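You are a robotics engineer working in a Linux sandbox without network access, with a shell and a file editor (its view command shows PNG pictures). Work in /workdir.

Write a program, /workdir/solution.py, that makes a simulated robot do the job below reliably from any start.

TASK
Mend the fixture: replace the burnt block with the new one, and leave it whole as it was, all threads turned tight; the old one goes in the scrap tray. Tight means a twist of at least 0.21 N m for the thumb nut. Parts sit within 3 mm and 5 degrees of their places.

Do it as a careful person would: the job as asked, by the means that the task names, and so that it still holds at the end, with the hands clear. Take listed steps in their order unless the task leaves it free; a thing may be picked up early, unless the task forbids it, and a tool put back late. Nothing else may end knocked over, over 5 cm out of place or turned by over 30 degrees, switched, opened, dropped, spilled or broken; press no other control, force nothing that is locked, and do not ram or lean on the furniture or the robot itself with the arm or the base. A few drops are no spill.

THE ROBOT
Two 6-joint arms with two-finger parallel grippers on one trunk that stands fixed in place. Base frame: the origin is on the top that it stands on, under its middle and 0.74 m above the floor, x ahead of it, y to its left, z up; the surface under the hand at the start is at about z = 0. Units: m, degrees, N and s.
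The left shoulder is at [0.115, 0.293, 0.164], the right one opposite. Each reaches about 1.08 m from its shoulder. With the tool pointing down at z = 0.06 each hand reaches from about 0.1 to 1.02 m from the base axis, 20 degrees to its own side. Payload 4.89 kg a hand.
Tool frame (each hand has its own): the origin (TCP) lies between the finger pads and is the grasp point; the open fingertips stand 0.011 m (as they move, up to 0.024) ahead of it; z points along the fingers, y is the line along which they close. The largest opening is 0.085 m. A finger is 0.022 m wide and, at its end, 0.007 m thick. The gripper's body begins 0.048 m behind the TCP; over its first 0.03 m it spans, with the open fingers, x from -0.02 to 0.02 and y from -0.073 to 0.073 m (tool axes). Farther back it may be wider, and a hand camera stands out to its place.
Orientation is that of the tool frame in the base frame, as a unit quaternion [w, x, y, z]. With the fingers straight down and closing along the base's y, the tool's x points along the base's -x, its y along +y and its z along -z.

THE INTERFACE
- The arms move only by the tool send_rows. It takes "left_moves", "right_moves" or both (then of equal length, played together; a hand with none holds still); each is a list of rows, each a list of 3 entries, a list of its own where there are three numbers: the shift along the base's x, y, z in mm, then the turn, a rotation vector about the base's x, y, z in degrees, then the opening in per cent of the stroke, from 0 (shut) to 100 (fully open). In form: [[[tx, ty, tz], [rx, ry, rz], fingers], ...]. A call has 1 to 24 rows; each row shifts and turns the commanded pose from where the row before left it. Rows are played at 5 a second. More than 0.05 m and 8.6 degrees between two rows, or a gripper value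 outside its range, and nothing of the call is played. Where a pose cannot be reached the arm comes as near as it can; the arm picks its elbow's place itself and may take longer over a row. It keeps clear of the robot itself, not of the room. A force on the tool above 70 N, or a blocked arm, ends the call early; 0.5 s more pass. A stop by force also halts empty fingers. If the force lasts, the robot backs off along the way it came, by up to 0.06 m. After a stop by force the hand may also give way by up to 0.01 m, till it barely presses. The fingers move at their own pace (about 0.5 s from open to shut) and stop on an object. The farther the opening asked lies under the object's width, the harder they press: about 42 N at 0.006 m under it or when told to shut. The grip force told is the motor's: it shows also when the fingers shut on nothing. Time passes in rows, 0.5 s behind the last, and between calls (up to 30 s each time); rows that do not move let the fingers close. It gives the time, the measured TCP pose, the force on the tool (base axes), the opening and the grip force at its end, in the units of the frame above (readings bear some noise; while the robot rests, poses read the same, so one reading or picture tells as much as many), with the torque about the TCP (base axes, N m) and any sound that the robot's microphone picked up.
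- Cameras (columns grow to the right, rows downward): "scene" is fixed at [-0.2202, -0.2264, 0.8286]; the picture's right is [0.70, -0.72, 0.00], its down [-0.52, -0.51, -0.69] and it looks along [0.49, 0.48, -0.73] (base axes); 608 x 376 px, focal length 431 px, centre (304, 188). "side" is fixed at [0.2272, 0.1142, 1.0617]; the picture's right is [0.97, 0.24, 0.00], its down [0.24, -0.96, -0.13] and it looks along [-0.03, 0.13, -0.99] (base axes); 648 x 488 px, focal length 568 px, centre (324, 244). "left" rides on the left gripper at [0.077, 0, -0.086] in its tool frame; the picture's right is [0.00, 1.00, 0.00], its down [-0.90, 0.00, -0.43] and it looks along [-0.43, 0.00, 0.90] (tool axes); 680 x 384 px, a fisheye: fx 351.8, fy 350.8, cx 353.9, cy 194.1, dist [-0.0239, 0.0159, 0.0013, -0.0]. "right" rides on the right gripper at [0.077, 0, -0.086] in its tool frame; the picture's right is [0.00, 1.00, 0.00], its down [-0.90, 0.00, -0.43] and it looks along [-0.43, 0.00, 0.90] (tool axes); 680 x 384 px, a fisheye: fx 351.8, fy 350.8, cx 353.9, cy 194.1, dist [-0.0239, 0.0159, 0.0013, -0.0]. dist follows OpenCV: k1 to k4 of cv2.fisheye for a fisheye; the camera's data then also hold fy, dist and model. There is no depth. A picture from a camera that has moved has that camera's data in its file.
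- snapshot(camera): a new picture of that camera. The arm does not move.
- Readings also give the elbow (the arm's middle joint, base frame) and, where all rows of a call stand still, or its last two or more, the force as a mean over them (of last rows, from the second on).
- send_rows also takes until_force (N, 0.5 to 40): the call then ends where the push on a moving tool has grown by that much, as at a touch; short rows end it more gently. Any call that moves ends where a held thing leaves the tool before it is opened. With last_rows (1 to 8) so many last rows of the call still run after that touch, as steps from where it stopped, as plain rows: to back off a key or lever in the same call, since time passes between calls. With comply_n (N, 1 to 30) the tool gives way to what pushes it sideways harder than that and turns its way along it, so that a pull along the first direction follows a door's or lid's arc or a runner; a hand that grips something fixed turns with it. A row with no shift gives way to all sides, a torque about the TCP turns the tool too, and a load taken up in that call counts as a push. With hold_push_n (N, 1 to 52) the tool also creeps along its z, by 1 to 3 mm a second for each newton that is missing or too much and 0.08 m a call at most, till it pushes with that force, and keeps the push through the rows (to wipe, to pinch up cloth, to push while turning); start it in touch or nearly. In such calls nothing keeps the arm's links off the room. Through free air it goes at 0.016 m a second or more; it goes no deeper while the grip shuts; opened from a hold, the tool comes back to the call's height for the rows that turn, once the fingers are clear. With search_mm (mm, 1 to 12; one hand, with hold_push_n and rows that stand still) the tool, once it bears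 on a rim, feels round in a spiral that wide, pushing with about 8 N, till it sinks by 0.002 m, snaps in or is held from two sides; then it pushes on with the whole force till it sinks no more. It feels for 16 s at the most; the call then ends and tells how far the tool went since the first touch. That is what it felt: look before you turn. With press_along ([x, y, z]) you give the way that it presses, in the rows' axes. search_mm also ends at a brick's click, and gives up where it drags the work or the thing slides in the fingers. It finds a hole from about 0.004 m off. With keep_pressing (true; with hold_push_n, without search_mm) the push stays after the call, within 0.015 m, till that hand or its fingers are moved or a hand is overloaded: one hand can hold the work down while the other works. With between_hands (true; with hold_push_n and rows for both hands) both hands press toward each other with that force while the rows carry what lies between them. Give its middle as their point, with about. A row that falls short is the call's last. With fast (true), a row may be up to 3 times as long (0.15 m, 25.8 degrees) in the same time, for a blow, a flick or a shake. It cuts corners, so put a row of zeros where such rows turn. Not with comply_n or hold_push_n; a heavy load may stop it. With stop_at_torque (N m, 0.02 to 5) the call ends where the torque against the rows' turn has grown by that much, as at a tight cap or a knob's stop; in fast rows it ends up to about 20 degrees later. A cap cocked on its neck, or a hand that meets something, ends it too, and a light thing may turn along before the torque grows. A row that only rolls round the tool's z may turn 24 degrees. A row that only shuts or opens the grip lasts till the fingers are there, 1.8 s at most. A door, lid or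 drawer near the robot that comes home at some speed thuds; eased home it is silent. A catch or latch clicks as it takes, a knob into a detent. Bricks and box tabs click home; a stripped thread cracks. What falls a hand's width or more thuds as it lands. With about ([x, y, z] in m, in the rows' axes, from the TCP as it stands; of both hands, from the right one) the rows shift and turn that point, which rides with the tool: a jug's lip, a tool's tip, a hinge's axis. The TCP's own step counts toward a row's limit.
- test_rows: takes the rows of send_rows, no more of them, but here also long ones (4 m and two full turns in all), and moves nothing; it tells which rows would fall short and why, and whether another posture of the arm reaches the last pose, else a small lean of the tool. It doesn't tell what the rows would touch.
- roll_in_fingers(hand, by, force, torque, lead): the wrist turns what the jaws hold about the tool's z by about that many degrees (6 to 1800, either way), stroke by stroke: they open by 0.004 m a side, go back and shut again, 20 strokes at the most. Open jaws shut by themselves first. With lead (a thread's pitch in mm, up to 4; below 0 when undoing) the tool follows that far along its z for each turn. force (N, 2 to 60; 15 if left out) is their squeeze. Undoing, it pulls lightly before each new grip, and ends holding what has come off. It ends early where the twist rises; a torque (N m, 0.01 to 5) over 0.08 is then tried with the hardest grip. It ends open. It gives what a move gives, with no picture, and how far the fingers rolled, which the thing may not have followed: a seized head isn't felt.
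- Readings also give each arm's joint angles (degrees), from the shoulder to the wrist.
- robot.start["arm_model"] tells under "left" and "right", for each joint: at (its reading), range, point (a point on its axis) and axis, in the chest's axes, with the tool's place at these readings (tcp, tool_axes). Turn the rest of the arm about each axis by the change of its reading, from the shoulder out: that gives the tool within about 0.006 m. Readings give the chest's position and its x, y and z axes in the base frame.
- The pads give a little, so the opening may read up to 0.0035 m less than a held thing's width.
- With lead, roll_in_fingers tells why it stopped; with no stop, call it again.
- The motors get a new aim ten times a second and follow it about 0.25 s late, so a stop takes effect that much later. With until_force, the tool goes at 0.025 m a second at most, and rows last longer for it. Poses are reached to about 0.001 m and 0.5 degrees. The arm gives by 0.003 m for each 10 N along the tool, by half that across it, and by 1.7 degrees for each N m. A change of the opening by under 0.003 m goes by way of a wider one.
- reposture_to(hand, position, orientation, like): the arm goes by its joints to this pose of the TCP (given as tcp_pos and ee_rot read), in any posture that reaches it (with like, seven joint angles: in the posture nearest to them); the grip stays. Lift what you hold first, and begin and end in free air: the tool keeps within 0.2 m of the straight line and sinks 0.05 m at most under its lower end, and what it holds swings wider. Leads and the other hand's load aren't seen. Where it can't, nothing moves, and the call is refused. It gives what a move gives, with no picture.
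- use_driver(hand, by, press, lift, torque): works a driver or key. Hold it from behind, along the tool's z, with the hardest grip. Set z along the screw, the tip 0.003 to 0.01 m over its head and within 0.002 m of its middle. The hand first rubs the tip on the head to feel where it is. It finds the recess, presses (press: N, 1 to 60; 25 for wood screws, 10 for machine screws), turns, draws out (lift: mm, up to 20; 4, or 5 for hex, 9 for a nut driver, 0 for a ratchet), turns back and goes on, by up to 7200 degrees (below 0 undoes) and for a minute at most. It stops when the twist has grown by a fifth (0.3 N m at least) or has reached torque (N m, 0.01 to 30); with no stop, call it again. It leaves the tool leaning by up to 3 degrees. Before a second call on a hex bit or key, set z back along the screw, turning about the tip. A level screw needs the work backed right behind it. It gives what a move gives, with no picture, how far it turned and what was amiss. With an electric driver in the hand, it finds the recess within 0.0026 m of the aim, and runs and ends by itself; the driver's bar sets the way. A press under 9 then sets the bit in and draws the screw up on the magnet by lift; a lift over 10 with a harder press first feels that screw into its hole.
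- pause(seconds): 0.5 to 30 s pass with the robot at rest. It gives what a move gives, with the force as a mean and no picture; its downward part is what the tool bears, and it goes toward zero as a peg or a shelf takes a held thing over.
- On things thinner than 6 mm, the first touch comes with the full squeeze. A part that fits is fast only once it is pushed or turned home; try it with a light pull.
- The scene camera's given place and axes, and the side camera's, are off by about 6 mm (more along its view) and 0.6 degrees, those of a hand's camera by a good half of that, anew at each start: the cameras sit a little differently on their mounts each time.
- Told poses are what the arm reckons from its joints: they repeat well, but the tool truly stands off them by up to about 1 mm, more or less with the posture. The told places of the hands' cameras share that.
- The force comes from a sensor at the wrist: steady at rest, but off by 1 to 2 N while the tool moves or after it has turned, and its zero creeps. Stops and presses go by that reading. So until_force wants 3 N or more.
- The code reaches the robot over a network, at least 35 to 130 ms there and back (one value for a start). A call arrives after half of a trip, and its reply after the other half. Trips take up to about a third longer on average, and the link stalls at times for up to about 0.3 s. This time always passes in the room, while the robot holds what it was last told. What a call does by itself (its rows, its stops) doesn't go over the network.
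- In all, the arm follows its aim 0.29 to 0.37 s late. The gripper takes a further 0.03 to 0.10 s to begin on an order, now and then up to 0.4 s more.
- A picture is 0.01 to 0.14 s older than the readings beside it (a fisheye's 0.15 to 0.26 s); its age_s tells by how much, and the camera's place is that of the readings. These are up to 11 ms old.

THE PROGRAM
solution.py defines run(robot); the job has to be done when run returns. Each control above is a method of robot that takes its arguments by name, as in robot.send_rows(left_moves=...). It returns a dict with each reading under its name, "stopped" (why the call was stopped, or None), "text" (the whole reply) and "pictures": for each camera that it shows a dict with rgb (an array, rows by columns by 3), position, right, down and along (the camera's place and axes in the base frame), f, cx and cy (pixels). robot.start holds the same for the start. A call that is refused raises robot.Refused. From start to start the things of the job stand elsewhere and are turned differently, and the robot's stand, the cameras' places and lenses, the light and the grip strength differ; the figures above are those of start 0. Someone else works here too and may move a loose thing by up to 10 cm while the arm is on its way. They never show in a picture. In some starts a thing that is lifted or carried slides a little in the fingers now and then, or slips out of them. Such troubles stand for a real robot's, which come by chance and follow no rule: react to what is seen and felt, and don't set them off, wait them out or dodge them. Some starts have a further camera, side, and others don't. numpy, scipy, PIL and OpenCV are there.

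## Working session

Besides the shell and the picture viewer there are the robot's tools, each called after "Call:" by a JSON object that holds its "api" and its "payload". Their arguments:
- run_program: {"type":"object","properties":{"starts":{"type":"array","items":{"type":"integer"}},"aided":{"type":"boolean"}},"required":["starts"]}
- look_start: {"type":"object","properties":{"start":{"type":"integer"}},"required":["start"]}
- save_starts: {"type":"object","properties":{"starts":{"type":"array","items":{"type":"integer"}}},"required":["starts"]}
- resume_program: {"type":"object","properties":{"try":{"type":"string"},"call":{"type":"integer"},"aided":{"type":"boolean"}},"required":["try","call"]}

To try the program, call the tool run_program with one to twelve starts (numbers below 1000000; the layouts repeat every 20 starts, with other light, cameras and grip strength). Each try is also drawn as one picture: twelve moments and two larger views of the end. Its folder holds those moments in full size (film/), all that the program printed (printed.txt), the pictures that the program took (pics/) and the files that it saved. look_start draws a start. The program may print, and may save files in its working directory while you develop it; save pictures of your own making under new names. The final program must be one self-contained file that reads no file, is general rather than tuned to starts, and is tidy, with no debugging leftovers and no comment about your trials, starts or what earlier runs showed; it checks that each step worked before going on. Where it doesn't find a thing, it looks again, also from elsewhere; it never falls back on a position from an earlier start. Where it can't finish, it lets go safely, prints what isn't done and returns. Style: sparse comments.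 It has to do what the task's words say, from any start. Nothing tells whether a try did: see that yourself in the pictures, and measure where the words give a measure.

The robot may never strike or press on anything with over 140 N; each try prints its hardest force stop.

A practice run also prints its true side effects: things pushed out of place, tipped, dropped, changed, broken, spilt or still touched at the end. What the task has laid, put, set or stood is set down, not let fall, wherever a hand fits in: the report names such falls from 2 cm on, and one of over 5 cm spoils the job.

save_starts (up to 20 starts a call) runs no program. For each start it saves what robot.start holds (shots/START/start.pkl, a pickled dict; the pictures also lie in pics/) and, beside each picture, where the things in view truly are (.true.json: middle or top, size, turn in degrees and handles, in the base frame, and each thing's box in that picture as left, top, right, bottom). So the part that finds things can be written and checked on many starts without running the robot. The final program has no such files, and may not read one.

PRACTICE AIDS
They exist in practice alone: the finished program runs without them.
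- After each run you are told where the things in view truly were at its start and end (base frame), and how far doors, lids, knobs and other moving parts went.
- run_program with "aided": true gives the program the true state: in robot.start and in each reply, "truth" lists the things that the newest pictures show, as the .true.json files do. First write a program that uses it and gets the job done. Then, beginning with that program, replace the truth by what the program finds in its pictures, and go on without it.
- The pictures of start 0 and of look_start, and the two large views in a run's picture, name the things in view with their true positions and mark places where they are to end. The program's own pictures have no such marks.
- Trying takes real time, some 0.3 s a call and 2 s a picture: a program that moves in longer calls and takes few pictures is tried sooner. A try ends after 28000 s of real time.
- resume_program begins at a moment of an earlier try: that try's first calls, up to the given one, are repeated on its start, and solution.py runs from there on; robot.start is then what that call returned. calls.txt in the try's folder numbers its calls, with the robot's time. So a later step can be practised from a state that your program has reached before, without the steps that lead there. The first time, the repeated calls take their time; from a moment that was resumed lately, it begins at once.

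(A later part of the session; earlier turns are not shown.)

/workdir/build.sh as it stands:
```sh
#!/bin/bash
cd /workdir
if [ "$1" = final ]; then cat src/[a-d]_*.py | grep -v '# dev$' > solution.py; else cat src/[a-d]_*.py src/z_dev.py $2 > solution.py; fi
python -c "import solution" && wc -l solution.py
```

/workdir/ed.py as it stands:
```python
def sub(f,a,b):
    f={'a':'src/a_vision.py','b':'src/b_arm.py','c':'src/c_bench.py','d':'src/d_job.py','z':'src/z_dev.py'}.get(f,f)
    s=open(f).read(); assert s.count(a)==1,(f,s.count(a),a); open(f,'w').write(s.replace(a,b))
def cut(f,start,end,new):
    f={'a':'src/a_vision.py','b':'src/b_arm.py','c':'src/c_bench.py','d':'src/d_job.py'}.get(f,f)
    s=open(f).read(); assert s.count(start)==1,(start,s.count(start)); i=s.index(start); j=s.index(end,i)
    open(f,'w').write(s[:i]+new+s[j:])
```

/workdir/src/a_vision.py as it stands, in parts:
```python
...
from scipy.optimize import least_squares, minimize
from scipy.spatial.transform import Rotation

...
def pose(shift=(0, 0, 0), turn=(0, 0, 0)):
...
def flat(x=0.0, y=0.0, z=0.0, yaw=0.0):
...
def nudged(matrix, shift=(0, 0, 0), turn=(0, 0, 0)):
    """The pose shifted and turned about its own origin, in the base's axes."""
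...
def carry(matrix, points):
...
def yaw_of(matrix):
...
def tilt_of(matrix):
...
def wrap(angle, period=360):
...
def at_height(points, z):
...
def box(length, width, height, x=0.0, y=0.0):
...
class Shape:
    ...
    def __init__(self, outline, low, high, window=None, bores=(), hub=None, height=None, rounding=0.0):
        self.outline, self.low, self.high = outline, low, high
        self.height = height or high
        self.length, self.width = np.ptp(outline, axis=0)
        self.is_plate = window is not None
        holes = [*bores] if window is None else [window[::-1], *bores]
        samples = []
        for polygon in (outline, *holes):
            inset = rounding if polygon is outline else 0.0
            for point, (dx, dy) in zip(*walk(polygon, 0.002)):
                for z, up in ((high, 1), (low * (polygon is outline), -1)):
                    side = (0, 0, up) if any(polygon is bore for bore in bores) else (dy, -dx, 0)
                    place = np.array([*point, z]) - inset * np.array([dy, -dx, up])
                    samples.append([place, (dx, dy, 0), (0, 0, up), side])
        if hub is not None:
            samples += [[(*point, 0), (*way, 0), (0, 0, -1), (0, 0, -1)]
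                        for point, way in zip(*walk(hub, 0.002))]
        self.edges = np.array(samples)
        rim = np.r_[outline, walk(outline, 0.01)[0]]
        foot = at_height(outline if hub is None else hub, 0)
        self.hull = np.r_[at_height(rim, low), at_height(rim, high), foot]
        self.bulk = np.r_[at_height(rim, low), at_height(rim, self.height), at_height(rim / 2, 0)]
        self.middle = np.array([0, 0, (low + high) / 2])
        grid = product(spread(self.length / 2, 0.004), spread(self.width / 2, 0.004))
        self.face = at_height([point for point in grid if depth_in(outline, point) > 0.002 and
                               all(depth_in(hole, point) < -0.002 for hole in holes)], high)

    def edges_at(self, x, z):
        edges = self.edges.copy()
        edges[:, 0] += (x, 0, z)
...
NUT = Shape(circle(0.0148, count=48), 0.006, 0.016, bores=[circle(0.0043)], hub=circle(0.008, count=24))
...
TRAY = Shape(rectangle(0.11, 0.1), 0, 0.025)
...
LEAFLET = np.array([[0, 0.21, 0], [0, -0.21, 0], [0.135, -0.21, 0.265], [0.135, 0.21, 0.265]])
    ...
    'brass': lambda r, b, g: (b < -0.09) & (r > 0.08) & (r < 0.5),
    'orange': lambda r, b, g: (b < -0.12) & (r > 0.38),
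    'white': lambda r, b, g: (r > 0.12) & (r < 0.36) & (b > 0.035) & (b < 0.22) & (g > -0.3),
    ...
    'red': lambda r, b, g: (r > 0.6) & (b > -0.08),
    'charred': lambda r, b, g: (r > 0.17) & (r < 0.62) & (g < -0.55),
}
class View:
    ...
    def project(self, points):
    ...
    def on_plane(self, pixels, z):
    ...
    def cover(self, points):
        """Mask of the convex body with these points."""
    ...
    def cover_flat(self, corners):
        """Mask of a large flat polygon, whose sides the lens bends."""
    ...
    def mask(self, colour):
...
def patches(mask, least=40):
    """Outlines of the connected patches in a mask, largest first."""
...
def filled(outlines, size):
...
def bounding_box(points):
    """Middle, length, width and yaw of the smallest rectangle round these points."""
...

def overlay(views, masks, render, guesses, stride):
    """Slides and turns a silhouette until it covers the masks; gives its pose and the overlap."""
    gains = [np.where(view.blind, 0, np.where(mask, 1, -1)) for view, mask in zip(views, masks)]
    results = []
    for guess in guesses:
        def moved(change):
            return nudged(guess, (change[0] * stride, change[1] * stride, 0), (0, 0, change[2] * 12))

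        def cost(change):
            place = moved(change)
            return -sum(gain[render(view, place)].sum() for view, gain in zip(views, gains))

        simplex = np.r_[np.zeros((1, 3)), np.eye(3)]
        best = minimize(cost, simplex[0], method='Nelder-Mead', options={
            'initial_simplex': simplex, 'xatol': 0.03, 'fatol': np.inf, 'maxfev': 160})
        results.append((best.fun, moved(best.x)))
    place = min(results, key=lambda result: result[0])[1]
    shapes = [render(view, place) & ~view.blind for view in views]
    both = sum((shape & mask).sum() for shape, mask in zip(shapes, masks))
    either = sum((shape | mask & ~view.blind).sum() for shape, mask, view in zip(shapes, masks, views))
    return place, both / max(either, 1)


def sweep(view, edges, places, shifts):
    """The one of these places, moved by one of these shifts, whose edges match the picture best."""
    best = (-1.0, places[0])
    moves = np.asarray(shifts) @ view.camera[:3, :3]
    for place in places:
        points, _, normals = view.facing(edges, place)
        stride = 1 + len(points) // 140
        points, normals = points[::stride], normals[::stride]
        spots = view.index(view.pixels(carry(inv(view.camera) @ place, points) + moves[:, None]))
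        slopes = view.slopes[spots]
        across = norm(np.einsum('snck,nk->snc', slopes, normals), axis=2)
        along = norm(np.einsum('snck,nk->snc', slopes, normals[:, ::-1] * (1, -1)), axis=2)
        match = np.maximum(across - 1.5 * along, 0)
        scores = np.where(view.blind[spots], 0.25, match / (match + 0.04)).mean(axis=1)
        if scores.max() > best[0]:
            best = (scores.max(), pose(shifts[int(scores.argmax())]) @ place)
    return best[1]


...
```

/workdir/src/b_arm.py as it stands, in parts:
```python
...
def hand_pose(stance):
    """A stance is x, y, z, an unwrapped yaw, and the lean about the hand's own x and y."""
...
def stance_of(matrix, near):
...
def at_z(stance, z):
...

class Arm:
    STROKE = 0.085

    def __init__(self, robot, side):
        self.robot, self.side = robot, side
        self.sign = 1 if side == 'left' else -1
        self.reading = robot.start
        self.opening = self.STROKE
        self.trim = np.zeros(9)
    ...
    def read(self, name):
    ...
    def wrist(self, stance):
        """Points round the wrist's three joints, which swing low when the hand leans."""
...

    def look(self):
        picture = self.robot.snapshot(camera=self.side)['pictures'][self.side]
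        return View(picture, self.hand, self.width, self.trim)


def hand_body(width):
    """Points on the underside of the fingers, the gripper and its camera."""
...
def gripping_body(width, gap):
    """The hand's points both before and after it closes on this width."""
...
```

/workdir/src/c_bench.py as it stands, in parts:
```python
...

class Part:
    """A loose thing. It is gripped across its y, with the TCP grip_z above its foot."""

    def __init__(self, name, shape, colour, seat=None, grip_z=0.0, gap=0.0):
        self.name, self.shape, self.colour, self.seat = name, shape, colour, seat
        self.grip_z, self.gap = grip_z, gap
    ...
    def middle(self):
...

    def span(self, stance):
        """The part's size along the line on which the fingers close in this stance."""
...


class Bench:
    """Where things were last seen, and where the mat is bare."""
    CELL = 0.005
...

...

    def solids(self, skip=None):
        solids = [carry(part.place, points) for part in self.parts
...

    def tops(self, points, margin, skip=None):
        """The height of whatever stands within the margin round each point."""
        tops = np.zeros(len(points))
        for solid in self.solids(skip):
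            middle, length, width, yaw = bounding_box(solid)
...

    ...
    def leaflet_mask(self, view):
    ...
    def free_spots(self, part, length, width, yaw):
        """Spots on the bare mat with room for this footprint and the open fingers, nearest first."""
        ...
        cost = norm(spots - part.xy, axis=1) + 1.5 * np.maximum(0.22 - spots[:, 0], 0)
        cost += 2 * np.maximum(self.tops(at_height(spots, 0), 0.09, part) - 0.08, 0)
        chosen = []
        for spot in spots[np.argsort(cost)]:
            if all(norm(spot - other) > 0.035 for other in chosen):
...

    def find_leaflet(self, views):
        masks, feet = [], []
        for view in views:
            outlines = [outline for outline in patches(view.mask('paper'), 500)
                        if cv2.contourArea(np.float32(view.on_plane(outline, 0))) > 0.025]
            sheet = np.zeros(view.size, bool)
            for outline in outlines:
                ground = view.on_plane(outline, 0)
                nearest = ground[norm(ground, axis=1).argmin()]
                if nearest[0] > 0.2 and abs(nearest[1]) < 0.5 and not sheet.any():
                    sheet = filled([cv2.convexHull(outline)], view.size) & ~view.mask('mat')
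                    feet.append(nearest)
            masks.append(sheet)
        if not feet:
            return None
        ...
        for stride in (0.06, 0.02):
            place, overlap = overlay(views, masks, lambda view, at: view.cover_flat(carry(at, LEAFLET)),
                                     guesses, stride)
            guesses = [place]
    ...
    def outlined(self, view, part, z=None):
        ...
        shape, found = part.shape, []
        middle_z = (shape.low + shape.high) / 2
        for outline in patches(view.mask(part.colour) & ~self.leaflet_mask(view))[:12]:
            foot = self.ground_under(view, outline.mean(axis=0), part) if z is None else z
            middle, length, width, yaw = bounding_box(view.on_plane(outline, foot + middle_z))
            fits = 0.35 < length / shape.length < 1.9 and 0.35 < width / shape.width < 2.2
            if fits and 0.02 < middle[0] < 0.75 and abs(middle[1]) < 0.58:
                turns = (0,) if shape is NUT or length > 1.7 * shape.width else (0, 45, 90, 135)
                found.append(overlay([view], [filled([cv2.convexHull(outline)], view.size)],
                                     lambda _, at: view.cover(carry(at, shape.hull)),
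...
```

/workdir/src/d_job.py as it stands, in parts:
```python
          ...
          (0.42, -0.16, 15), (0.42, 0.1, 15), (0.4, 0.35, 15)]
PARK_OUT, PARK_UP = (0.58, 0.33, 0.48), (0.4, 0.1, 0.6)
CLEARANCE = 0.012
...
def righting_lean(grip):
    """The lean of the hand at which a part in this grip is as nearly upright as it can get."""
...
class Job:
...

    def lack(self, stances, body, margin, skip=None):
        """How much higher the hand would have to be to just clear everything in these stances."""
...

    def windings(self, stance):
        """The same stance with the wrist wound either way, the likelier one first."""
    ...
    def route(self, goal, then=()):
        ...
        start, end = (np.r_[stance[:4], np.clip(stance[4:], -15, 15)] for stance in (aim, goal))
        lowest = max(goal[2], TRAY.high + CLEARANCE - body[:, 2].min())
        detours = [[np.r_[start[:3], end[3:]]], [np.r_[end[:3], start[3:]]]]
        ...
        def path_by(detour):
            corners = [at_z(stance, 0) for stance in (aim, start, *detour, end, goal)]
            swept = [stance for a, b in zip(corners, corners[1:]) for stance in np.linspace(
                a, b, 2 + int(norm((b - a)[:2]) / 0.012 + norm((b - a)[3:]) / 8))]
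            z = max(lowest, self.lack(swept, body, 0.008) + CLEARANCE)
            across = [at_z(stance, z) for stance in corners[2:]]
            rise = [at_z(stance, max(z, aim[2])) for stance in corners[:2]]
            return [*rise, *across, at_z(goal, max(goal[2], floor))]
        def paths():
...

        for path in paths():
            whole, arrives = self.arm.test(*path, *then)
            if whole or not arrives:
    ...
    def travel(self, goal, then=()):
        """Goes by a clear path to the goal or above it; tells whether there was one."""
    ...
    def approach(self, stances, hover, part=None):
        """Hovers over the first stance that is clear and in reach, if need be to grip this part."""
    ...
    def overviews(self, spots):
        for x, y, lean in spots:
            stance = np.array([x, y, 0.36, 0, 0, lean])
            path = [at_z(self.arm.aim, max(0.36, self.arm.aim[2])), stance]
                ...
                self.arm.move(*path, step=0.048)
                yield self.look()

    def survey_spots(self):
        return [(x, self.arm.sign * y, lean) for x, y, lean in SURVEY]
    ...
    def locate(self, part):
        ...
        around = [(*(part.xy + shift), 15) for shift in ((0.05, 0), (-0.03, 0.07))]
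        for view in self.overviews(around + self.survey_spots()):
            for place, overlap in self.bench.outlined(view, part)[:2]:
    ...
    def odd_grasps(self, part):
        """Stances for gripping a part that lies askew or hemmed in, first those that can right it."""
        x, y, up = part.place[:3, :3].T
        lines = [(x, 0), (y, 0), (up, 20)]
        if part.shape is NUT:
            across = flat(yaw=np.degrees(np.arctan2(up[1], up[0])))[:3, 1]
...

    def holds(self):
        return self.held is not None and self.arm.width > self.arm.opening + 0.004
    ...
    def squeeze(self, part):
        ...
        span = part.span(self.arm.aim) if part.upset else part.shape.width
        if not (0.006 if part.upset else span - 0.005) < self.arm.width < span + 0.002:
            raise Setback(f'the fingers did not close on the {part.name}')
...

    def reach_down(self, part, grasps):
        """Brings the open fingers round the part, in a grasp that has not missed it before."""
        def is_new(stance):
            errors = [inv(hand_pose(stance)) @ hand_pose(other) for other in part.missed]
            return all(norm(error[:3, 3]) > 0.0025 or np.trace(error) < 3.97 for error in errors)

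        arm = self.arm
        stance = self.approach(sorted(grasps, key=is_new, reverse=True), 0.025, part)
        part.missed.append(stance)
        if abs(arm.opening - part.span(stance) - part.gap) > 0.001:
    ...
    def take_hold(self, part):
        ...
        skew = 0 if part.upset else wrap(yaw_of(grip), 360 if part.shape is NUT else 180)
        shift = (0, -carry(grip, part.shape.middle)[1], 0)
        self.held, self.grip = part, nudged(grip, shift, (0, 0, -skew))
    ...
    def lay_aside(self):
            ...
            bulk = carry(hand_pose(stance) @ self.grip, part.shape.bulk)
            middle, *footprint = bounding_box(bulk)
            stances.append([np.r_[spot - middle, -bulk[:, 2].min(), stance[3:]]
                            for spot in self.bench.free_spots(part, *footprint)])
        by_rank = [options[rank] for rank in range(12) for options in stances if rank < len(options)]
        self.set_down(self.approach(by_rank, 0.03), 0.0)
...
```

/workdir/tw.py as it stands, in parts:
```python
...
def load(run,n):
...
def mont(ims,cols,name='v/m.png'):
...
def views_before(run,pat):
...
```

View /workdir/v/m.png

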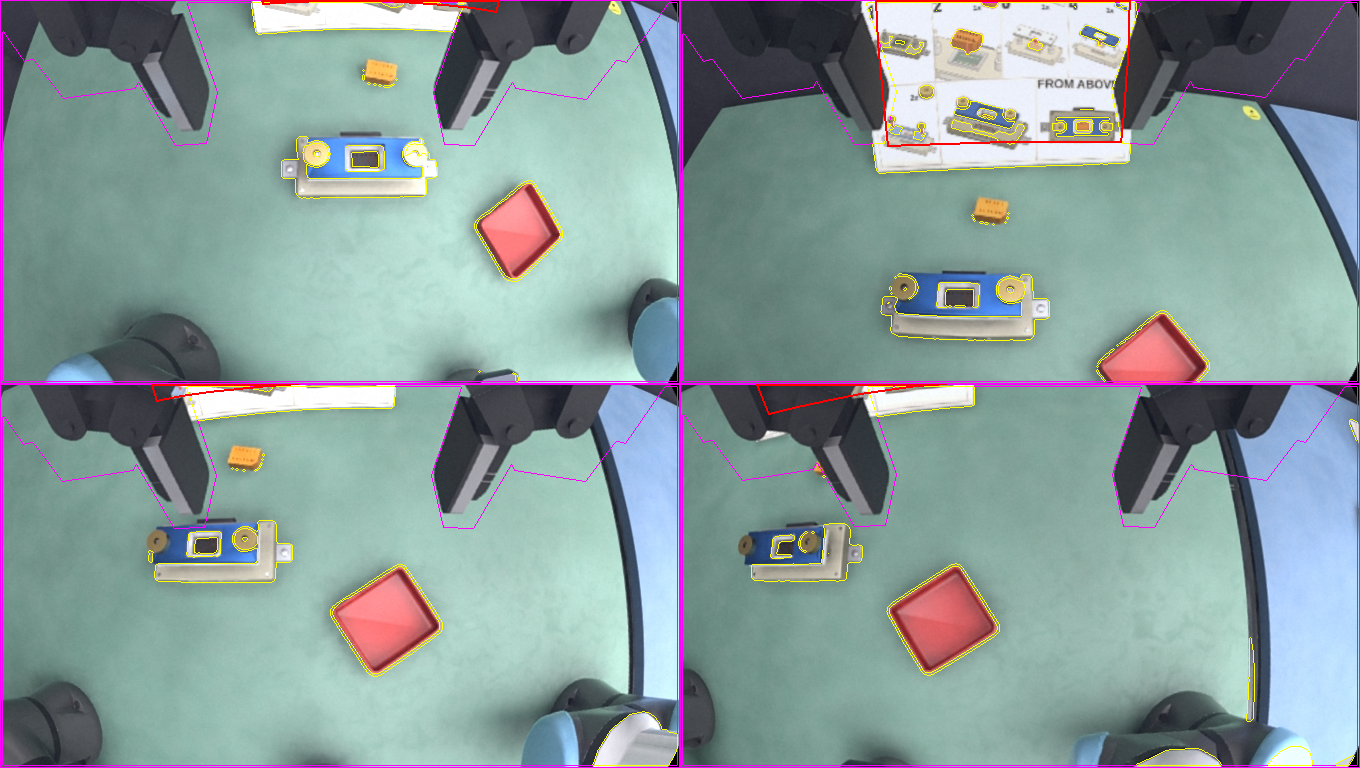

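```bash
cd /workdir && cp -r src dev/src_013 && python - <<'E'
from ed import *
sub('a',"""(b < -0.12) & (r > 0.38),""","""(b < -0.1) & (r > 0.38 - 0.4 * g.clip(0)),""")
sub('a',"(r < 0.62) & (g < -0.55)","(r < 0.62) & (g < -0.42)")
cut('c',"    def find_leaflet(self, views):","        if not feet:",'''    def find_leaflet(self, views):
        sheets, feet = {}, []
        for view in views:
            for outline in patches(view.mask('paper'), 500):
                ground = view.on_plane(outline, 0)
                nearest = ground[norm(ground, axis=1).argmin()]
                if cv2.contourArea(np.float32(ground)) > 0.025 and nearest[0] > 0.2 and abs(nearest[1]) < 0.5:
                    sheets[view] = filled([cv2.convexHull(outline)], view.size) & ~view.mask('mat')
                    feet.append(nearest)
                    break
''')
sub('c',"""overlay(views, masks, lambda view, at: view.cover_flat(carry(at, LEAFLET)),
                                     guesses, stride)""","""overlay(sheets, lambda view, at: view.cover_flat(carry(at, LEAFLET)),
                                     guesses, stride)""")
sub('c',"overlay([view], [filled([cv2.convexHull(outline)], view.size)],","overlay({view: filled([cv2.convexHull(outline)], view.size)},")
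cut('a',"def overlay(","def sweep(",'''def overlay(masks, render, guesses, stride):
    """Slides and turns a silhouette until it covers each view's mask; gives its pose and the overlap."""
    gains = {view: np.where(view.blind, 0, np.where(mask, 1, -1)) for view, mask in masks.items()}
    results = []
    for guess in guesses:
        def moved(change):
            return nudged(guess, (change[0] * stride, change[1] * stride, 0), (0, 0, change[2] * 12))

        def cost(change):
            place = moved(change)
            return -sum(gain[render(view, place)].sum() for view, gain in gains.items())

        simplex = np.r_[np.zeros((1, 3)), np.eye(3)]
        best = minimize(cost, simplex[0], method='Nelder-Mead', options={
            'initial_simplex': simplex, 'xatol': 0.03, 'fatol': np.inf, 'maxfev': 160})
        results.append((best.fun, moved(best.x)))
    place = min(results, key=lambda result: result[0])[1]
    pairs = np.hstack([np.array([render(view, place), mask])[:, ~view.blind] for view, mask in masks.items()])
    return place, pairs.all(axis=0).sum() / max(pairs.any(axis=0).sum(), 1)


''')
# twin masking and bench bounds
sub('c',"""        middle_z = (shape.low + shape.high) / 2
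        for outline in patches(view.mask(part.colour) & ~self.leaflet_mask(view))[:12]:""","""        mask = view.mask(part.colour) & ~self.leaflet_mask(view)
        for twin in self.parts:
            if twin is not part and twin.colour == part.colour:
                mask &= ~ndimage.maximum_filter(view.cover(carry(twin.place, shape.hull)), 5)
        for outline in patches(mask)[:12]:""")
sub('c',"foot + middle_z))","foot + shape.middle[2]))")
sub('c',"if fits and 0.02 < middle[0] < 0.75 and abs(middle[1]) < 0.58:","if fits and self.is_on_bench(middle):")
sub('c',"""    def solids(self, skip=None):""",'''    def is_on_bench(self, xy):
        """The fixture is bolted to the middle of the bench; till it is found, only what is near counts."""
        if self.fixture is None:
            return (abs(xy - (0.38, 0)) < (0.36, 0.55)).all(axis=-1)
        return (abs(xy - self.fixture[:2, 3]) < (0.45, 0.7)).all(axis=-1)

    def solids(self, skip=None):''')
sub('c',"        tops = np.zeros(len(points))\n","        tops = np.where(self.is_on_bench(points[:, :2]), 0.0, 1.0)\n")
sub('c',"""        cost += 2 * np.maximum(self.tops(at_height(spots, 0), 0.09, part) - 0.08, 0)
""","""        cost += 2 * np.maximum(self.tops(at_height(spots, 0), 0.09, part) - 0.08, 0)
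        cost += 4 * np.maximum(0.26 - norm(abs(spots) - SHOULDER, axis=1), 0)
""")
sub('c',"class Part:","SHOULDER = (0.07, 0.35)\n\n\nclass Part:")
# rails
sub('a',"""        self.middle = np.array([0, 0, (low + high) / 2])
""","""        self.middle = np.array([0, 0, (low + high) / 2])
        self.rails = []
        if self.is_plate:
            length, width = np.ptp(window, axis=0)
            self.rails = [box(0.022, (self.width - width) / 2, high, 0, side * (self.width + width) / 4)
                          for side in (1, -1)]
""".replace("length, width = np.ptp(window, axis=0)","width = np.ptp(window[:, 1])"))
cut('c',"    def span(self, stance):","class Bench:",'''    def extent(self, hand):
        """Where on their closing line the fingers meet the part, or the rail beside its window."""
        pieces = [carry(inv(hand) @ self.place, piece)[:, 1] for piece in (self.shape.hull, *self.shape.rails)]
        return min(((ys.min(), ys.max()) for ys in pieces), key=lambda ends: abs(sum(ends)))

    def span(self, stance):
        return np.ptp(self.extent(hand_pose(stance)))


''')
sub('d',"shift = (0, -carry(grip, part.shape.middle)[1], 0)","shift = (0, -np.mean(part.extent(self.arm.hand)), 0)")
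sub('d',"(0.006 if part.upset else span - 0.005)","(0.004 if part.upset else span - 0.005)")
sub('d',"PARK_OUT, PARK_UP = (0.58, 0.33, 0.48), (0.4, 0.1, 0.6)","PARK_OUT, PARK_UP = (0.45, 0.35, 0.5), (0.4, 0.1, 0.6)")
E
cat t12.py; grep -n "slides = (0, 0.025" -A32 src/d_job.py | head -5
```

```text
from tw import *
import types
D=drops(); P=pickle.load(open('dev/tri.pkl','rb')); st=pickle.load(open('shots/0/start.pkl','rb'))
for i in map(int,sys.argv[1:]):
    run,idx,first,n,t=D[i]; v=load(run,first+1)
    j=Job(types.SimpleNamespace(start=st)); j.arm,j.idle=j.idle,j.arm; j.bench=v.bench; p=j.bench.parts[idx]; p.place=P[i]
    if p.shape.is_plate and p.place[2,2]<0: p.place=p.place@pose(2*p.shape.middle,(180,0,0))
    t0=time.time(); g=j.odd_grasps(p); print(i,p.name,fmt(p.place),len(g),f'{time.time()-t0:.1f}s')
    for s in g[:3]:
        grip=inv(hand_pose(s))@p.place; f=righting_lean(grip)
        print('   ',np.round(s*[1e3,1e3,1e3,1,1,1]),'span',round(p.span(s)*1000),'final',f.round(),'left',round(tilt_of(pose(turn=(*f,0))@grip)))
358:        slides = (0, 0.025, -0.025) if part.shape.is_plate else (0,)
359-        rated = []
360-        for (line, cost), way in product(lines, (1, -1)):
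361-            if abs(line[2]) > 0.7:
362-                continue
```

```bash
cd /workdir && python - <<'E'
from ed import *
cut('c',"    def extent(self, hand):","    def span(",'''    def extent(self, hand):
        """Where on their closing line the fingers meet the part, or the rail beside its window."""
        pieces = [carry(inv(hand) @ self.place, piece) for piece in (self.shape.hull, *self.shape.rails)]
        piece = min(pieces, key=lambda points: norm(points.mean(axis=0) + (0, 0, PAD_DEPTH)))
        return piece[:, 1].min(), piece[:, 1].max()

''')
sub('c',"SHOULDER = (0.07, 0.35)\n","HALF_BENCH, SHOULDER, PAD_DEPTH = (0.45, 0.7), (0.07, 0.35), 0.018\n")
sub('c',"< (0.45, 0.7)).all(axis=-1)","< HALF_BENCH).all()")
sub('c',"< (0.36, 0.55)).all(axis=-1)","< (0.36, 0.55)).all()")
sub('c',"        tops = np.where(self.is_on_bench(points[:, :2]), 0.0, 1.0)\n","""        tops = np.zeros(len(points))
        if self.fixture is not None:
            in_wall = (points[:, :2] - self.fixture[:2, 3] > HALF_BENCH).any(axis=1)
            tops[in_wall] = 2.0
""")
cut('d',"        slides = (0, 0.025, -0.025) if part.shape.is_plate","    def holds(self):",'''        slides = (0, 0.025, -0.025, 0.05, -0.05) if shape.is_plate else (0,)
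        grasps = [(line, shape.middle + (slide, 0, 0), cost + 1000 * abs(slide))
                  for (line, cost), slide in product(lines, slides)]
        grasps += [(y, rail.mean(axis=0), 45) for rail in shape.rails]
        rated = [(cost + effort, stance) for (line, spot, cost), way in product(grasps, (1, -1))
                 if abs(line[2]) < 0.7
                 for effort, stance in self.leaning_grasps(part, carry(part.place, spot), way * line)]
        return [stance for _, stance in sorted(rated, key=lambda entry: entry[0])]

    def leaning_grasps(self, part, spot, line):
        """Stances in which the fingers close along this line on a spot of the part, with their cost."""
        ahead = np.cross(line, (0, 0, 1)) / np.hypot(*line[:2])
        frame = pose(spot)
        frame[:3, :3] = np.c_[ahead, line, np.cross(ahead, line)]
        span = np.ptp(part.extent(frame @ flat(z=PAD_DEPTH)))
        if span > 0.06:
            return
        body, up = gripping_body(span, part.gap), (inv(frame) @ part.place)[:3, 2]
        aligned = np.clip(np.degrees(np.arctan2(up[0], up[2])), -25, 55)
        for lean in {-25, 0, 30, 55, round(aligned)}:
            hand = frame @ pose(turn=(0, lean, 0)) @ flat(z=PAD_DEPTH)
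            hand[2, 3] += max(self.lack([stance_of(hand, 0)], body, 0.0005, part) + 0.0015, 0)
            bite = -carry(inv(frame) @ hand, body)[:, 2].min()
            grip = inv(hand) @ part.place
            final = righting_lean(grip)
            left_over = tilt_of(pose(turn=(*final, 0)) @ grip)
            if bite > -0.002:
                yield (3 * left_over + 0.5 * abs(lean) + 0.6 * norm(final) + 100 * abs(line[2]) +
                       0.1 * abs(wrap(yaw_of(frame) - self.arm.middle_yaw)) +
                       20000 * max(0.003 - bite, 0)), stance_of(hand, 0)

''')
sub('d',"""        x, y, up = part.place[:3, :3].T
        lines = [(x, 0), (y, 0), (up, 20)]
        if part.shape is NUT:""","""        shape, (x, y, up) = part.shape, part.place[:3, :3].T
        lines = [(x, 0), (y, 0), (up, 20)]
        if shape is NUT:""")
cut('d',"    def reach_down(self, part, grasps):","        part.missed.append",'''    def reach_down(self, part, grasps):
        """Brings the open fingers round the part; grasps that have failed twice are tried last."""
        def failures(stance):
            errors = [inv(hand_pose(stance)) @ hand_pose(other) for other in part.missed]
            return sum(norm(error[:3, 3]) < 0.0025 and np.trace(error) > 3.97 for error in errors)

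        arm = self.arm
        stance = self.approach(sorted(grasps, key=lambda grasp: failures(grasp) // 2), 0.025, part)
''')
sub('d',"""            middle, *footprint = bounding_box(bulk)
            stances.append([np.r_[spot - middle, -bulk[:, 2].min(), stance[3:]]
                            for spot in self.bench.free_spots(part, *footprint)])""","""            middle, *footprint = bounding_box(bulk)
            z = -carry(hand_pose(stance), self.body())[:, 2].min()
            stances.append([np.r_[spot - middle, z, stance[3:]]
                            for spot in self.bench.free_spots(part, *footprint)])""")
# routes
cut('d',"    def lack(self, stances","    def windings(",'''    def points(self, stances, body):
        return np.concatenate([np.r_[carry(hand_pose(stance), body), self.arm.wrist(stance)]
                               for stance in stances])

    def lack(self, stances, body, margin, skip=None):
        """How much higher the hand would have to be to just clear everything in these stances."""
        points = self.points(stances, body)
        return (self.bench.tops(points, margin, skip or self.held) - points[:, 2]).max()

    def spares_idle_arm(self, path):
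        def gap(stances):
            return cdist(self.points(stances, hand_body(self.arm.width)), self.idle.upper_arm()).min()

        return gap(stances_along(path)) > min(0.095, gap([self.arm.aim]) - 0.005)

''')
sub('d',"lowest = max(goal[2], TRAY.high + CLEARANCE - body[:, 2].min())","lowest = TRAY.high + CLEARANCE - body[:, 2].min()")
sub('d',"""            swept = [stance for a, b in zip(corners, corners[1:]) for stance in np.linspace(
                a, b, 2 + int(norm((b - a)[:2]) / 0.012 + norm((b - a)[3:]) / 8))]
            z = max(lowest, self.lack(swept, body, 0.008) + CLEARANCE)
            across = [at_z(stance, z) for stance in corners[2:]]
""","""            z = max(lowest, self.lack(stances_along(corners), body, 0.008) + CLEARANCE)
            across = [at_z(stance, max(z, goal[2])) for stance in corners[2:]]
""")
sub('d',"""        for path in paths():
            whole, arrives""","""        if not self.spares_idle_arm([goal, *then]):
            return None
        for path in filter(self.spares_idle_arm, paths()):
            whole, arrives""")
sub('b',"class Arm:",'''def stances_along(path):
    steps = [np.linspace(a, b, 2 + int(norm((b - a)[:3]) / 0.012 + norm((b - a)[3:]) / 8))[1:]
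             for a, b in zip(path, path[1:])]
    return np.concatenate([path[:1], *steps])


class Arm:''')
sub('b',"    def look(self):",'''    def upper_arm(self):
        """Points along the upper arm, which stands out sideways from the arm's base."""
        aside = -0.138 * self.sign * flat(yaw=self.middle_yaw)[:3, 1]
        return np.linspace((*self.pivot, 0.164), self.read('elbow'), 12) + aside

    def look(self):''')
sub('a',"from scipy.spatial.transform","from scipy.spatial.distance import cdist\nfrom scipy.spatial.transform")
cut('d',"            stance = np.array([x, y, 0.36, 0, 0, lean])","                yield self.look()\n\n    def survey_spots","            if self.travel(np.array([x, y, 0.36, 0, 0, lean])):\n")
sub('d',"self.overviews(around + self.survey_spots()):","self.overviews(around + self.survey_spots() + LOOKS_BACK):")
sub('d',"PARK_OUT, PARK_UP = (0.45, 0.35, 0.5)","LOOKS_BACK = [(0.3, -0.13, 45), (0.3, 0.13, 45)]\nPARK_OUT, PARK_UP = (0.43, 0.35, 0.56)")
E
./build.sh dev dev/x_slip.py; python t12.py 0 3 10 20 30 40 50 60 70; python t14.py 010 012| grep "start2 \|start22"
```

```text
1890 solution.py
0 thumb nut [215.8 92.9 16.6 y-34.7 t179.3] 43 0.2s
    [211.  87.  28.  51.  -0. -25.] span 30 final [-0. 62.] left 92
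    [209.  90.  28.  21.  -0. -25.] span 30 final [ 0. 62.] left 92
    [208.  94.  28.  -9.  -1. -25.] span 30 final [-0. 62.] left 93
3 thumb nut [199.2 101.8 16.6 y-122.4 t179.6] 64 0.2s
    [193.  98.  28.  34.   0. -25.] span 30 final [ 0. 62.] left 93
    [192. 101.  28.   4.   0. -25.] span 30 final [ 0. 62.] left 93
    [196.  95.  28.  64.   0. -25.] span 30 final [-0. 62.] left 93
10 new block [170.4 36.3 -0.1 y115.5 t0.7] 35 0.1s
    [170.  36.  27.  25.   0.   0.] span 44 final [-0.  1.] left 0
    [170.  36.  27.  25.   0.  -1.] span 44 final [-0. -0.] left 0
    [ 170.   36.   27. -155.   -0.    0.] span 44 final [ 0. -1.] left 0
20 burnt block [475.8 49.2 -0.0 y-71.6 t0.9] 38 0.1s
    [476.  49.  27.  18.   0.   0.] span 44 final [0. 1.] left 0
    [475.  49.  27.  18.   0.  -1.] span 44 final [ 0. -0.] left 0
    [475.  49.  27. 108.  -1.  -0.] span 30 final [-0.  0.] left 0
30 burnt block [387.4 277.3 -0.0 y109.7 t0.8] 67 0.1s
    [387. 277.  27.  20.   0.   0.] span 44 final [0. 1.] left 0
    [387. 277.  27.  20.   0.  -1.] span 44 final [-0. -0.] left 0
    [387. 277.  27. 110.  -1.   0.] span 30 final [0. 0.] left 0
010_start2 (array([0.84, 0.88, 0.88]), array([], dtype=float64)) (array([0.84, 0.88, 0.88]), array([], dtype=float64)) leaflet [679.0 101.6 0.0 y3.0 t0.0]
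012_start22 (array([0.89, 0.89, 0.87]), array([], dtype=float64)) (array([0.89, 0.89, 0.87]), array([], dtype=float64)) leaflet [672.5 85.5 0.0 y2.9 t0.0]Traceback (most recent call last):
  File "/workdir/t12.py", line 6, in <module>
    j=Job(types.SimpleNamespace(start=st)); j.arm,j.idle=j.idle,j.arm; j.bench=v.bench; p=j.bench.parts[idx]; p.place=P[i]
                                                                                                                      ~^^^
KeyError: 40
```

```bash
cd /workdir && sed -i "s/^_SEED.*/_SEED, _MAX, _P = 1, 9, {'thumb nut': 0.35, 'nest frame': 0.55, 'guide plate': 0.55, 'burnt block': 0.4, 'new block': 0.3}/" dev/x_slip.py && ./build.sh dev dev/x_slip.py
```

```text
1890 solution.py
```

Call:
{"api": "run_program", "payload": {"starts": [20,21,24,31,39,47], "aided": true}}

```text
start 20: the program ran to its end; ended at 1357 s after 854 calls; force stops 0; side effects: none; picture: runs/014_start20/film.png
truly, at the start (base frame, m): new block middle [0.131, 0.152, 0.012], turned 180.0 degrees; guide plate middle [0.24, 0.1, 0.045], turned -90.0 degrees; nest frame middle [0.24, 0.1, 0.055], turned -90.0 degrees; thumb nut middle [0.24, 0.158, 0.068], turned -90.0 degrees; thumb nut middle [0.24, 0.042, 0.068], turned -90.0 degrees; burnt block middle [0.24, 0.1, 0.034], turned -90.0 degrees; head scrap top [0.146, -0.023, 0.004], turned 5.0 degrees; fixture leaflet middle [0.523, 0.104, 0.133], turned -108.0 degrees; scrap tray middle [0.146, -0.023, 0.013], turned 5.0 degrees
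truly, at the end (base frame, m): new block middle [0.24, 0.1, 0.034], turned -90.0 degrees; guide plate middle [0.24, 0.101, 0.045], turned -90.0 degrees; nest frame middle [0.241, 0.1, 0.055], turned 90.0 degrees; thumb nut middle [0.24, 0.158, 0.068], turned 133.0 degrees; thumb nut middle [0.24, 0.042, 0.068], turned -92.0 degrees; burnt block middle [0.146, -0.024, 0.016], turned -130.0 degrees; head scrap top [0.146, -0.023, 0.004], turned 5.0 degrees
Setback with the thumb nut: injected: the held thing left the tool
Setback with the thumb nut: there is no clear way for the hand
Setback with the guide plate: injected: the held thing left the tool
Setback with the burnt block: injected: the held thing left the tool
Setback with the new block: injected: the held thing left the tool
Setback with the new block: injected: the held thing left the tool
Setback with the guide plate: injected: the held thing left the tool
Setback with the guide plate: injected: the held thing left the tool
Setback with the nest frame: stopped in row 7 (right hand): the held thing left the tool; the commanded pose is now the measured one
Setback with the nest frame: injected: the held thing left the tool
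Setback with the nest frame: injected: the held thing left the tool
A thumb nut bears a twist of 0.37 N m.
Setback with the thumb nut: the fingers did not close on the thumb nut
A thumb nut bears a twist of 0.40 N m.
The fixture is mended and the burnt block lies in the scrap tray.

start 21: the simulator could not run this start; take another

start 24: the program ran to its end; ended at 1057 s after 676 calls; force stops 0; side effects: none; picture: runs/014_start24/film.png
truly, at the start (base frame, m): new block middle [0.409, -0.123, 0.012], turned 118.0 degrees; guide plate middle [0.34, 0.1, 0.045], turned -90.0 degrees; nest frame middle [0.34, 0.1, 0.055], turned -90.0 degrees; thumb nut middle [0.34, 0.158, 0.068], turned -90.0 degrees; thumb nut middle [0.34, 0.042, 0.068], turned -90.0 degrees; burnt block middle [0.34, 0.1, 0.034], turned -90.0 degrees; head scrap top [0.134, -0.072, 0.004], turned 139.0 degrees; fixture leaflet middle [0.573, 0.201, 0.133], turned -85.0 degrees
truly, at the end (base frame, m): new block middle [0.34, 0.1, 0.034], turned -90.0 degrees; guide plate middle [0.341, 0.1, 0.045], turned -90.0 degrees; nest frame middle [0.34, 0.1, 0.055], turned 90.0 degrees; thumb nut middle [0.34, 0.158, 0.068], turned -90.0 degrees; thumb nut middle [0.34, 0.042, 0.068], turned -49.0 degrees; burnt block middle [0.133, -0.074, 0.016], turned -131.0 degrees; head scrap top [0.134, -0.072, 0.004], turned 139.0 degrees
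Setback with the guide plate: injected: the held thing left the tool
Setback with the guide plate: injected: the held thing left the tool
Setback with the guide plate: injected: the held thing left the tool
Setback with the nest frame: injected: the held thing left the tool
Setback with the nest frame: injected: the held thing left the tool
Setback with the nest frame: injected: the held thing left the tool
Setback with the thumb nut: the fingers did not close on the thumb nut
A thumb nut bears a twist of 0.32 N m.
A thumb nut bears a twist of 0.43 N m.
The fixture is mended and the burnt block lies in the scrap tray.

start 31: the program ran to its end; ended at 1138 s after 697 calls; force stops 0; side effects: none; picture: runs/014_start31/film.png
truly, at the start (base frame, m): new block middle [0.264, 0.038, 0.012], turned -168.0 degrees; guide plate middle [0.34, 0.05, 0.045], turned -90.0 degrees; nest frame middle [0.34, 0.05, 0.055], turned -90.0 degrees; thumb nut middle [0.34, 0.108, 0.068], turned -90.0 degrees; thumb nut middle [0.34, -0.008, 0.068], turned -90.0 degrees; burnt block middle [0.34, 0.05, 0.034], turned -90.0 degrees; head scrap top [0.292, -0.138, 0.004], turned 155.0 degrees; fixture leaflet middle [0.579, 0.018, 0.133], turned -70.0 degrees; scrap tray middle [0.292, -0.138, 0.013], turned 155.0 degrees
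truly, at the end (base frame, m): new block middle [0.34, 0.05, 0.034], turned -90.0 degrees; guide plate middle [0.34, 0.05, 0.045], turned -90.0 degrees; nest frame middle [0.339, 0.049, 0.055], turned -90.0 degrees; thumb nut middle [0.34, 0.108, 0.068], turned 178.0 degrees; thumb nut middle [0.34, -0.008, 0.068], turned -50.0 degrees; burnt block middle [0.292, -0.139, 0.016], turned -160.0 degrees; head scrap top [0.292, -0.138, 0.004], turned 155.0 degrees
Setback with the thumb nut: the thumb nut slipped out of the fingers
Setback with the nest frame: injected: the held thing left the tool
Setback with the guide plate: injected: the held thing left the tool
Setback with the burnt block: injected: the held thing left the tool
Setback with the new block: injected: the held thing left the tool
Setback with the nest frame: injected: the held thing left the tool
Setback with the nest frame: injected: the held thing left the tool
Setback with the nest frame: injected: the held thing left the tool
Setback with the nest frame: the nest frame slipped out of the fingers
A thumb nut bears a twist of 0.38 N m.
A thumb nut bears a twist of 0.41 N m.
The fixture is mended and the burnt block lies in the scrap tray.

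start 39: the program ran to its end; ended at 1202 s after 756 calls; force stops 0; side effects: none; picture: runs/014_start39/film.png
truly, at the start (base frame, m): new block middle [0.153, 0.076, 0.012], turned -64.0 degrees; guide plate middle [0.34, 0.2, 0.045], turned -90.0 degrees; nest frame middle [0.34, 0.2, 0.055], turned -90.0 degrees; thumb nut middle [0.34, 0.258, 0.068], turned -90.0 degrees; thumb nut middle [0.34, 0.142, 0.068], turned -90.0 degrees; burnt block middle [0.34, 0.2, 0.034], turned -90.0 degrees; head scrap top [0.31, -0.146, 0.004], turned -87.0 degrees; fixture leaflet middle [0.579, 0.223, 0.133], turned -89.0 degrees; scrap tray middle [0.31, -0.146, 0.013], turned -87.0 degrees
truly, at the end (base frame, m): new block middle [0.34, 0.2, 0.034], turned -90.0 degrees; guide plate middle [0.341, 0.2, 0.045], turned -90.0 degrees; nest frame middle [0.34, 0.201, 0.055], turned -90.0 degrees; thumb nut middle [0.34, 0.258, 0.068], turned -138.0 degrees; thumb nut middle [0.34, 0.142, 0.068], turned -87.0 degrees; burnt block middle [0.311, -0.144, 0.016], turned -131.0 degrees; head scrap top [0.31, -0.146, 0.004], turned -87.0 degrees
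Setback with the nest frame: injected: the held thing left the tool
Setback with the guide plate: injected: the held thing left the tool
Setback with the nest frame: the seat of the nest frame is out of reach
Setback with the nest frame: injected: the held thing left the tool
Setback with the nest frame: stopped in row 13 (left hand): the held thing left the tool; the commanded pose is now the measured one
Setback with the nest frame: injected: the held thing left the tool
Setback with the nest frame: injected: the held thing left the tool
Setback with the nest frame: stopped in row 9 (left hand): the held thing left the tool; the commanded pose is now the measured one
Setback with the nest frame: injected: the held thing left the tool
A thumb nut bears a twist of 0.34 N m.
Setback with the thumb nut: injected: the held thing left the tool
A thumb nut bears a twist of 0.31 N m.
The fixture is mended and the burnt block lies in the scrap tray.

start 47: the program ran to its end; ended at 1252 s after 809 calls; force stops 0; side effects: none; picture: runs/014_start47/film.png
truly, at the start (base frame, m): new block middle [0.185, -0.046, 0.012], turned -37.0 degrees; guide plate middle [0.29, 0.0, 0.045], turned -90.0 degrees; nest frame middle [0.29, 0.0, 0.055], turned -90.0 degrees; thumb nut middle [0.29, 0.058, 0.068], turned -90.0 degrees; thumb nut middle [0.29, -0.058, 0.068], turned -90.0 degrees; burnt block middle [0.29, 0.0, 0.034], turned -90.0 degrees; head scrap top [0.202, -0.291, 0.004], turned 74.0 degrees; fixture leaflet middle [0.499, 0.04, 0.133], turned -98.0 degrees
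truly, at the end (base frame, m): new block middle [0.29, 0.0, 0.034], turned -90.0 degrees; guide plate middle [0.29, 0.001, 0.045], turned -90.0 degrees; nest frame middle [0.29, 0.0, 0.055], turned -90.0 degrees; thumb nut middle [0.29, 0.058, 0.068], turned -43.0 degrees; thumb nut middle [0.29, -0.058, 0.068], turned -49.0 degrees; burnt block middle [0.2, -0.29, 0.016], turned 119.0 degrees; head scrap top [0.202, -0.291, 0.004], turned 74.0 degrees
Setback with the nest frame: injected: the held thing left the tool
Setback with the nest frame: the fingers did not close on the nest frame
Setback with the nest frame: stopped in row 6 (right hand): the held thing left the tool; the commanded pose is now the measured one
Setback with the nest frame: stopped in row 5 (right hand): the held thing left the tool; the commanded pose is now the measured one
Setback with the nest frame: the fingers did not close on the nest frame
Setback with the nest frame: the fingers did not close on the nest frame
Setback with the nest frame: the fingers did not close on the nest frame
Setback with the nest frame: stopped in row 5 (right hand): the held thing left the tool; the commanded pose is now the measured one
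Setback with the guide plate: injected: the held thing left the tool
Setback with the guide plate: injected: the held thing left the tool
Setback with the burnt block: the scrap tray is out of reach of this hand
Setback with the burnt block: injected: the held thing left the tool
Setback with the nest frame: injected: the held thing left the tool
A thumb nut bears a twist of 0.36 N m.
A thumb nut bears a twist of 0.51 N m.
The fixture is mended and the burnt block lies in the scrap tray.
```

```bash
cd /workdir; ls runs/014_start21 2>&1 | head -3; tail -5 runs/014_start21/log.txt 2>&1| cut -c1-200; grep -h "EXTRA" runs/014*/log.txt | sed 's/^[0-9]* //; s/[-0-9.]\+/N/g' | sort | uniq -c; grep "INJECT\|TRUTH\|STEP\|change\| hold \|set_down\|lowered" runs/014_start47/log.txt | grep -v "\. c" | cut -c1-130 | sed -n '11,40p'
```

```text
ls: cannot access 'runs/014_start21': No such file or directory
tail: cannot open 'runs/014_start21/log.txt' for reading: No such file or directory
      6 EXTRA ['heard: thud']
      1 EXTRA ['the left tool went since the first touch: [N, N, N]']
     12 EXTRA ['the right tool went since the first touch: [N, N, N]']
283 STEP take off the nest frame
292 hold nest frame [0.5 -0.0 -23.4 y-0.0 t0.1] [90. 0. 0.] 49.90
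298 INJECT nest frame [309. 127. 107.]
330 TRUTH nest frame True err [0. 1. 1.] tilt 32 31 [0.333, 0.08, 0.017]
365 TRUTH nest frame True err [-0. 1. 0.] tilt 34 33 [0.326, 0.077, 0.018]
379 hold nest frame [-49.4 -0.0 -27.0 y0.2 t0.3] [131. 34. -0.] 49.90
400 TRUTH nest frame True err [0. 1. 1.] tilt 32 31 [0.324, 0.087, 0.017]
415 hold nest frame [17.2 -0.0 -39.6 y-0.2 t24.7] [-32. -33. -22.] 49.90
435 TRUTH nest frame True err [-0. 1. -1.] tilt 33 32 [0.32, 0.098, 0.018]
472 TRUTH nest frame True err [ 0. 1. -0.] tilt 34 33 [0.315, 0.088, 0.018]
508 TRUTH nest frame True err [-0. 1. -1.] tilt 34 32 [0.313, 0.099, 0.018]
545 TRUTH nest frame True err [-0. 0. -0.] tilt 34 33 [0.313, 0.091, 0.018]
564 hold nest frame [-50.6 0.0 -28.2 y0.2 t0.4] [-21. -34. -0.] 49.90
584 TRUTH nest frame True err [0. 1. 0.] tilt 0 0 [0.345, 0.111, 0.005]
584 STEP take off the guide plate
598 hold guide plate [0.1 -0.0 -23.0 y0.0 t0.2] [90. 0. 0.] 50.90
604 INJECT guide plate [258. 18. 107.]
620 TRUTH guide plate True err [-0. 1. -0.] tilt 0 0 [0.29, 0.0, 0.045]
636 hold guide plate [0.4 -0.0 -24.3 y-180.0 t0.2] [90. 0. 0.] 49.90
642 INJECT guide plate [228. 37. 109.]
658 TRUTH guide plate True err [-0. 0. -0.] tilt 11 169 [0.194, 0.018, 0.015]
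675 hold guide plate [-1.2 -0.0 -22.0 y-0.1 t0.3] [118. 10. 4.] 49.90
685 set_down guide plate True -0.20 [118. 0. -0.]
700 TRUTH guide plate True err [0. 1. 0.] tilt 0 180 [0.3, -0.205, 0.005]
700 STEP scrap the burnt block
713 change left (0.4, 0.1, 0.6)
736 hold burnt block [-0.2 -0.0 -32.7 y180.0 t0.3] [-90. 0. 0.] 30.00
742 INJECT burnt block [ 226. -186. 117.]
758 TRUTH burnt block True err [ 0. -1. 0.] tilt 0 0 [0.218, -0.161, 0.012]
773 hold burnt block [9.4 -0.0 -33.9 y-89.6 t30.1] [-60. 0. 30.] 43.90
```

```bash
cd /workdir && python - <<'E'
from tw import *
ims=[]
def pick(run,pat,which):
    return [(run,views_before(run,pat)[i]) for i in which]
sel=pick('014_start47','locate guide plate \[',[0,-2,-1])+pick('014_start39','locate guide plate \[',[-2])+pick('014_start24','locate nest frame \[',[0,1,-1])
sel+=[('014_start24',views_before('014_start24','all round nest')[-1])]
for run,n in sel:
    v=load(run,n); name='guide plate' if len(ims)<4 else 'nest frame'
    t=[t for t in v.truth if t['name']==name][0]
    im=cv2.resize(v.rgb[...,::-1],None,fx=2,fy=2,interpolation=cv2.INTER_CUBIC); c=v.project(np.array(t['centre']))*2
    im=np.ascontiguousarray(cv2.getRectSubPix(im,(380,640),(float(c[0]),384.))); cv2.putText(im,f"{run[-2:]} {n} tilt{t['tilt']} yaw{t['yaw']}",(4,16),0,0.6,(0,255,255),2); ims.append(im)
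mont(ims,4)
E
```

```text
<stdin>:5: SyntaxWarning: invalid escape sequence '\['
<stdin>:5: SyntaxWarning: invalid escape sequence '\['
<stdin>:5: SyntaxWarning: invalid escape sequence '\['
```

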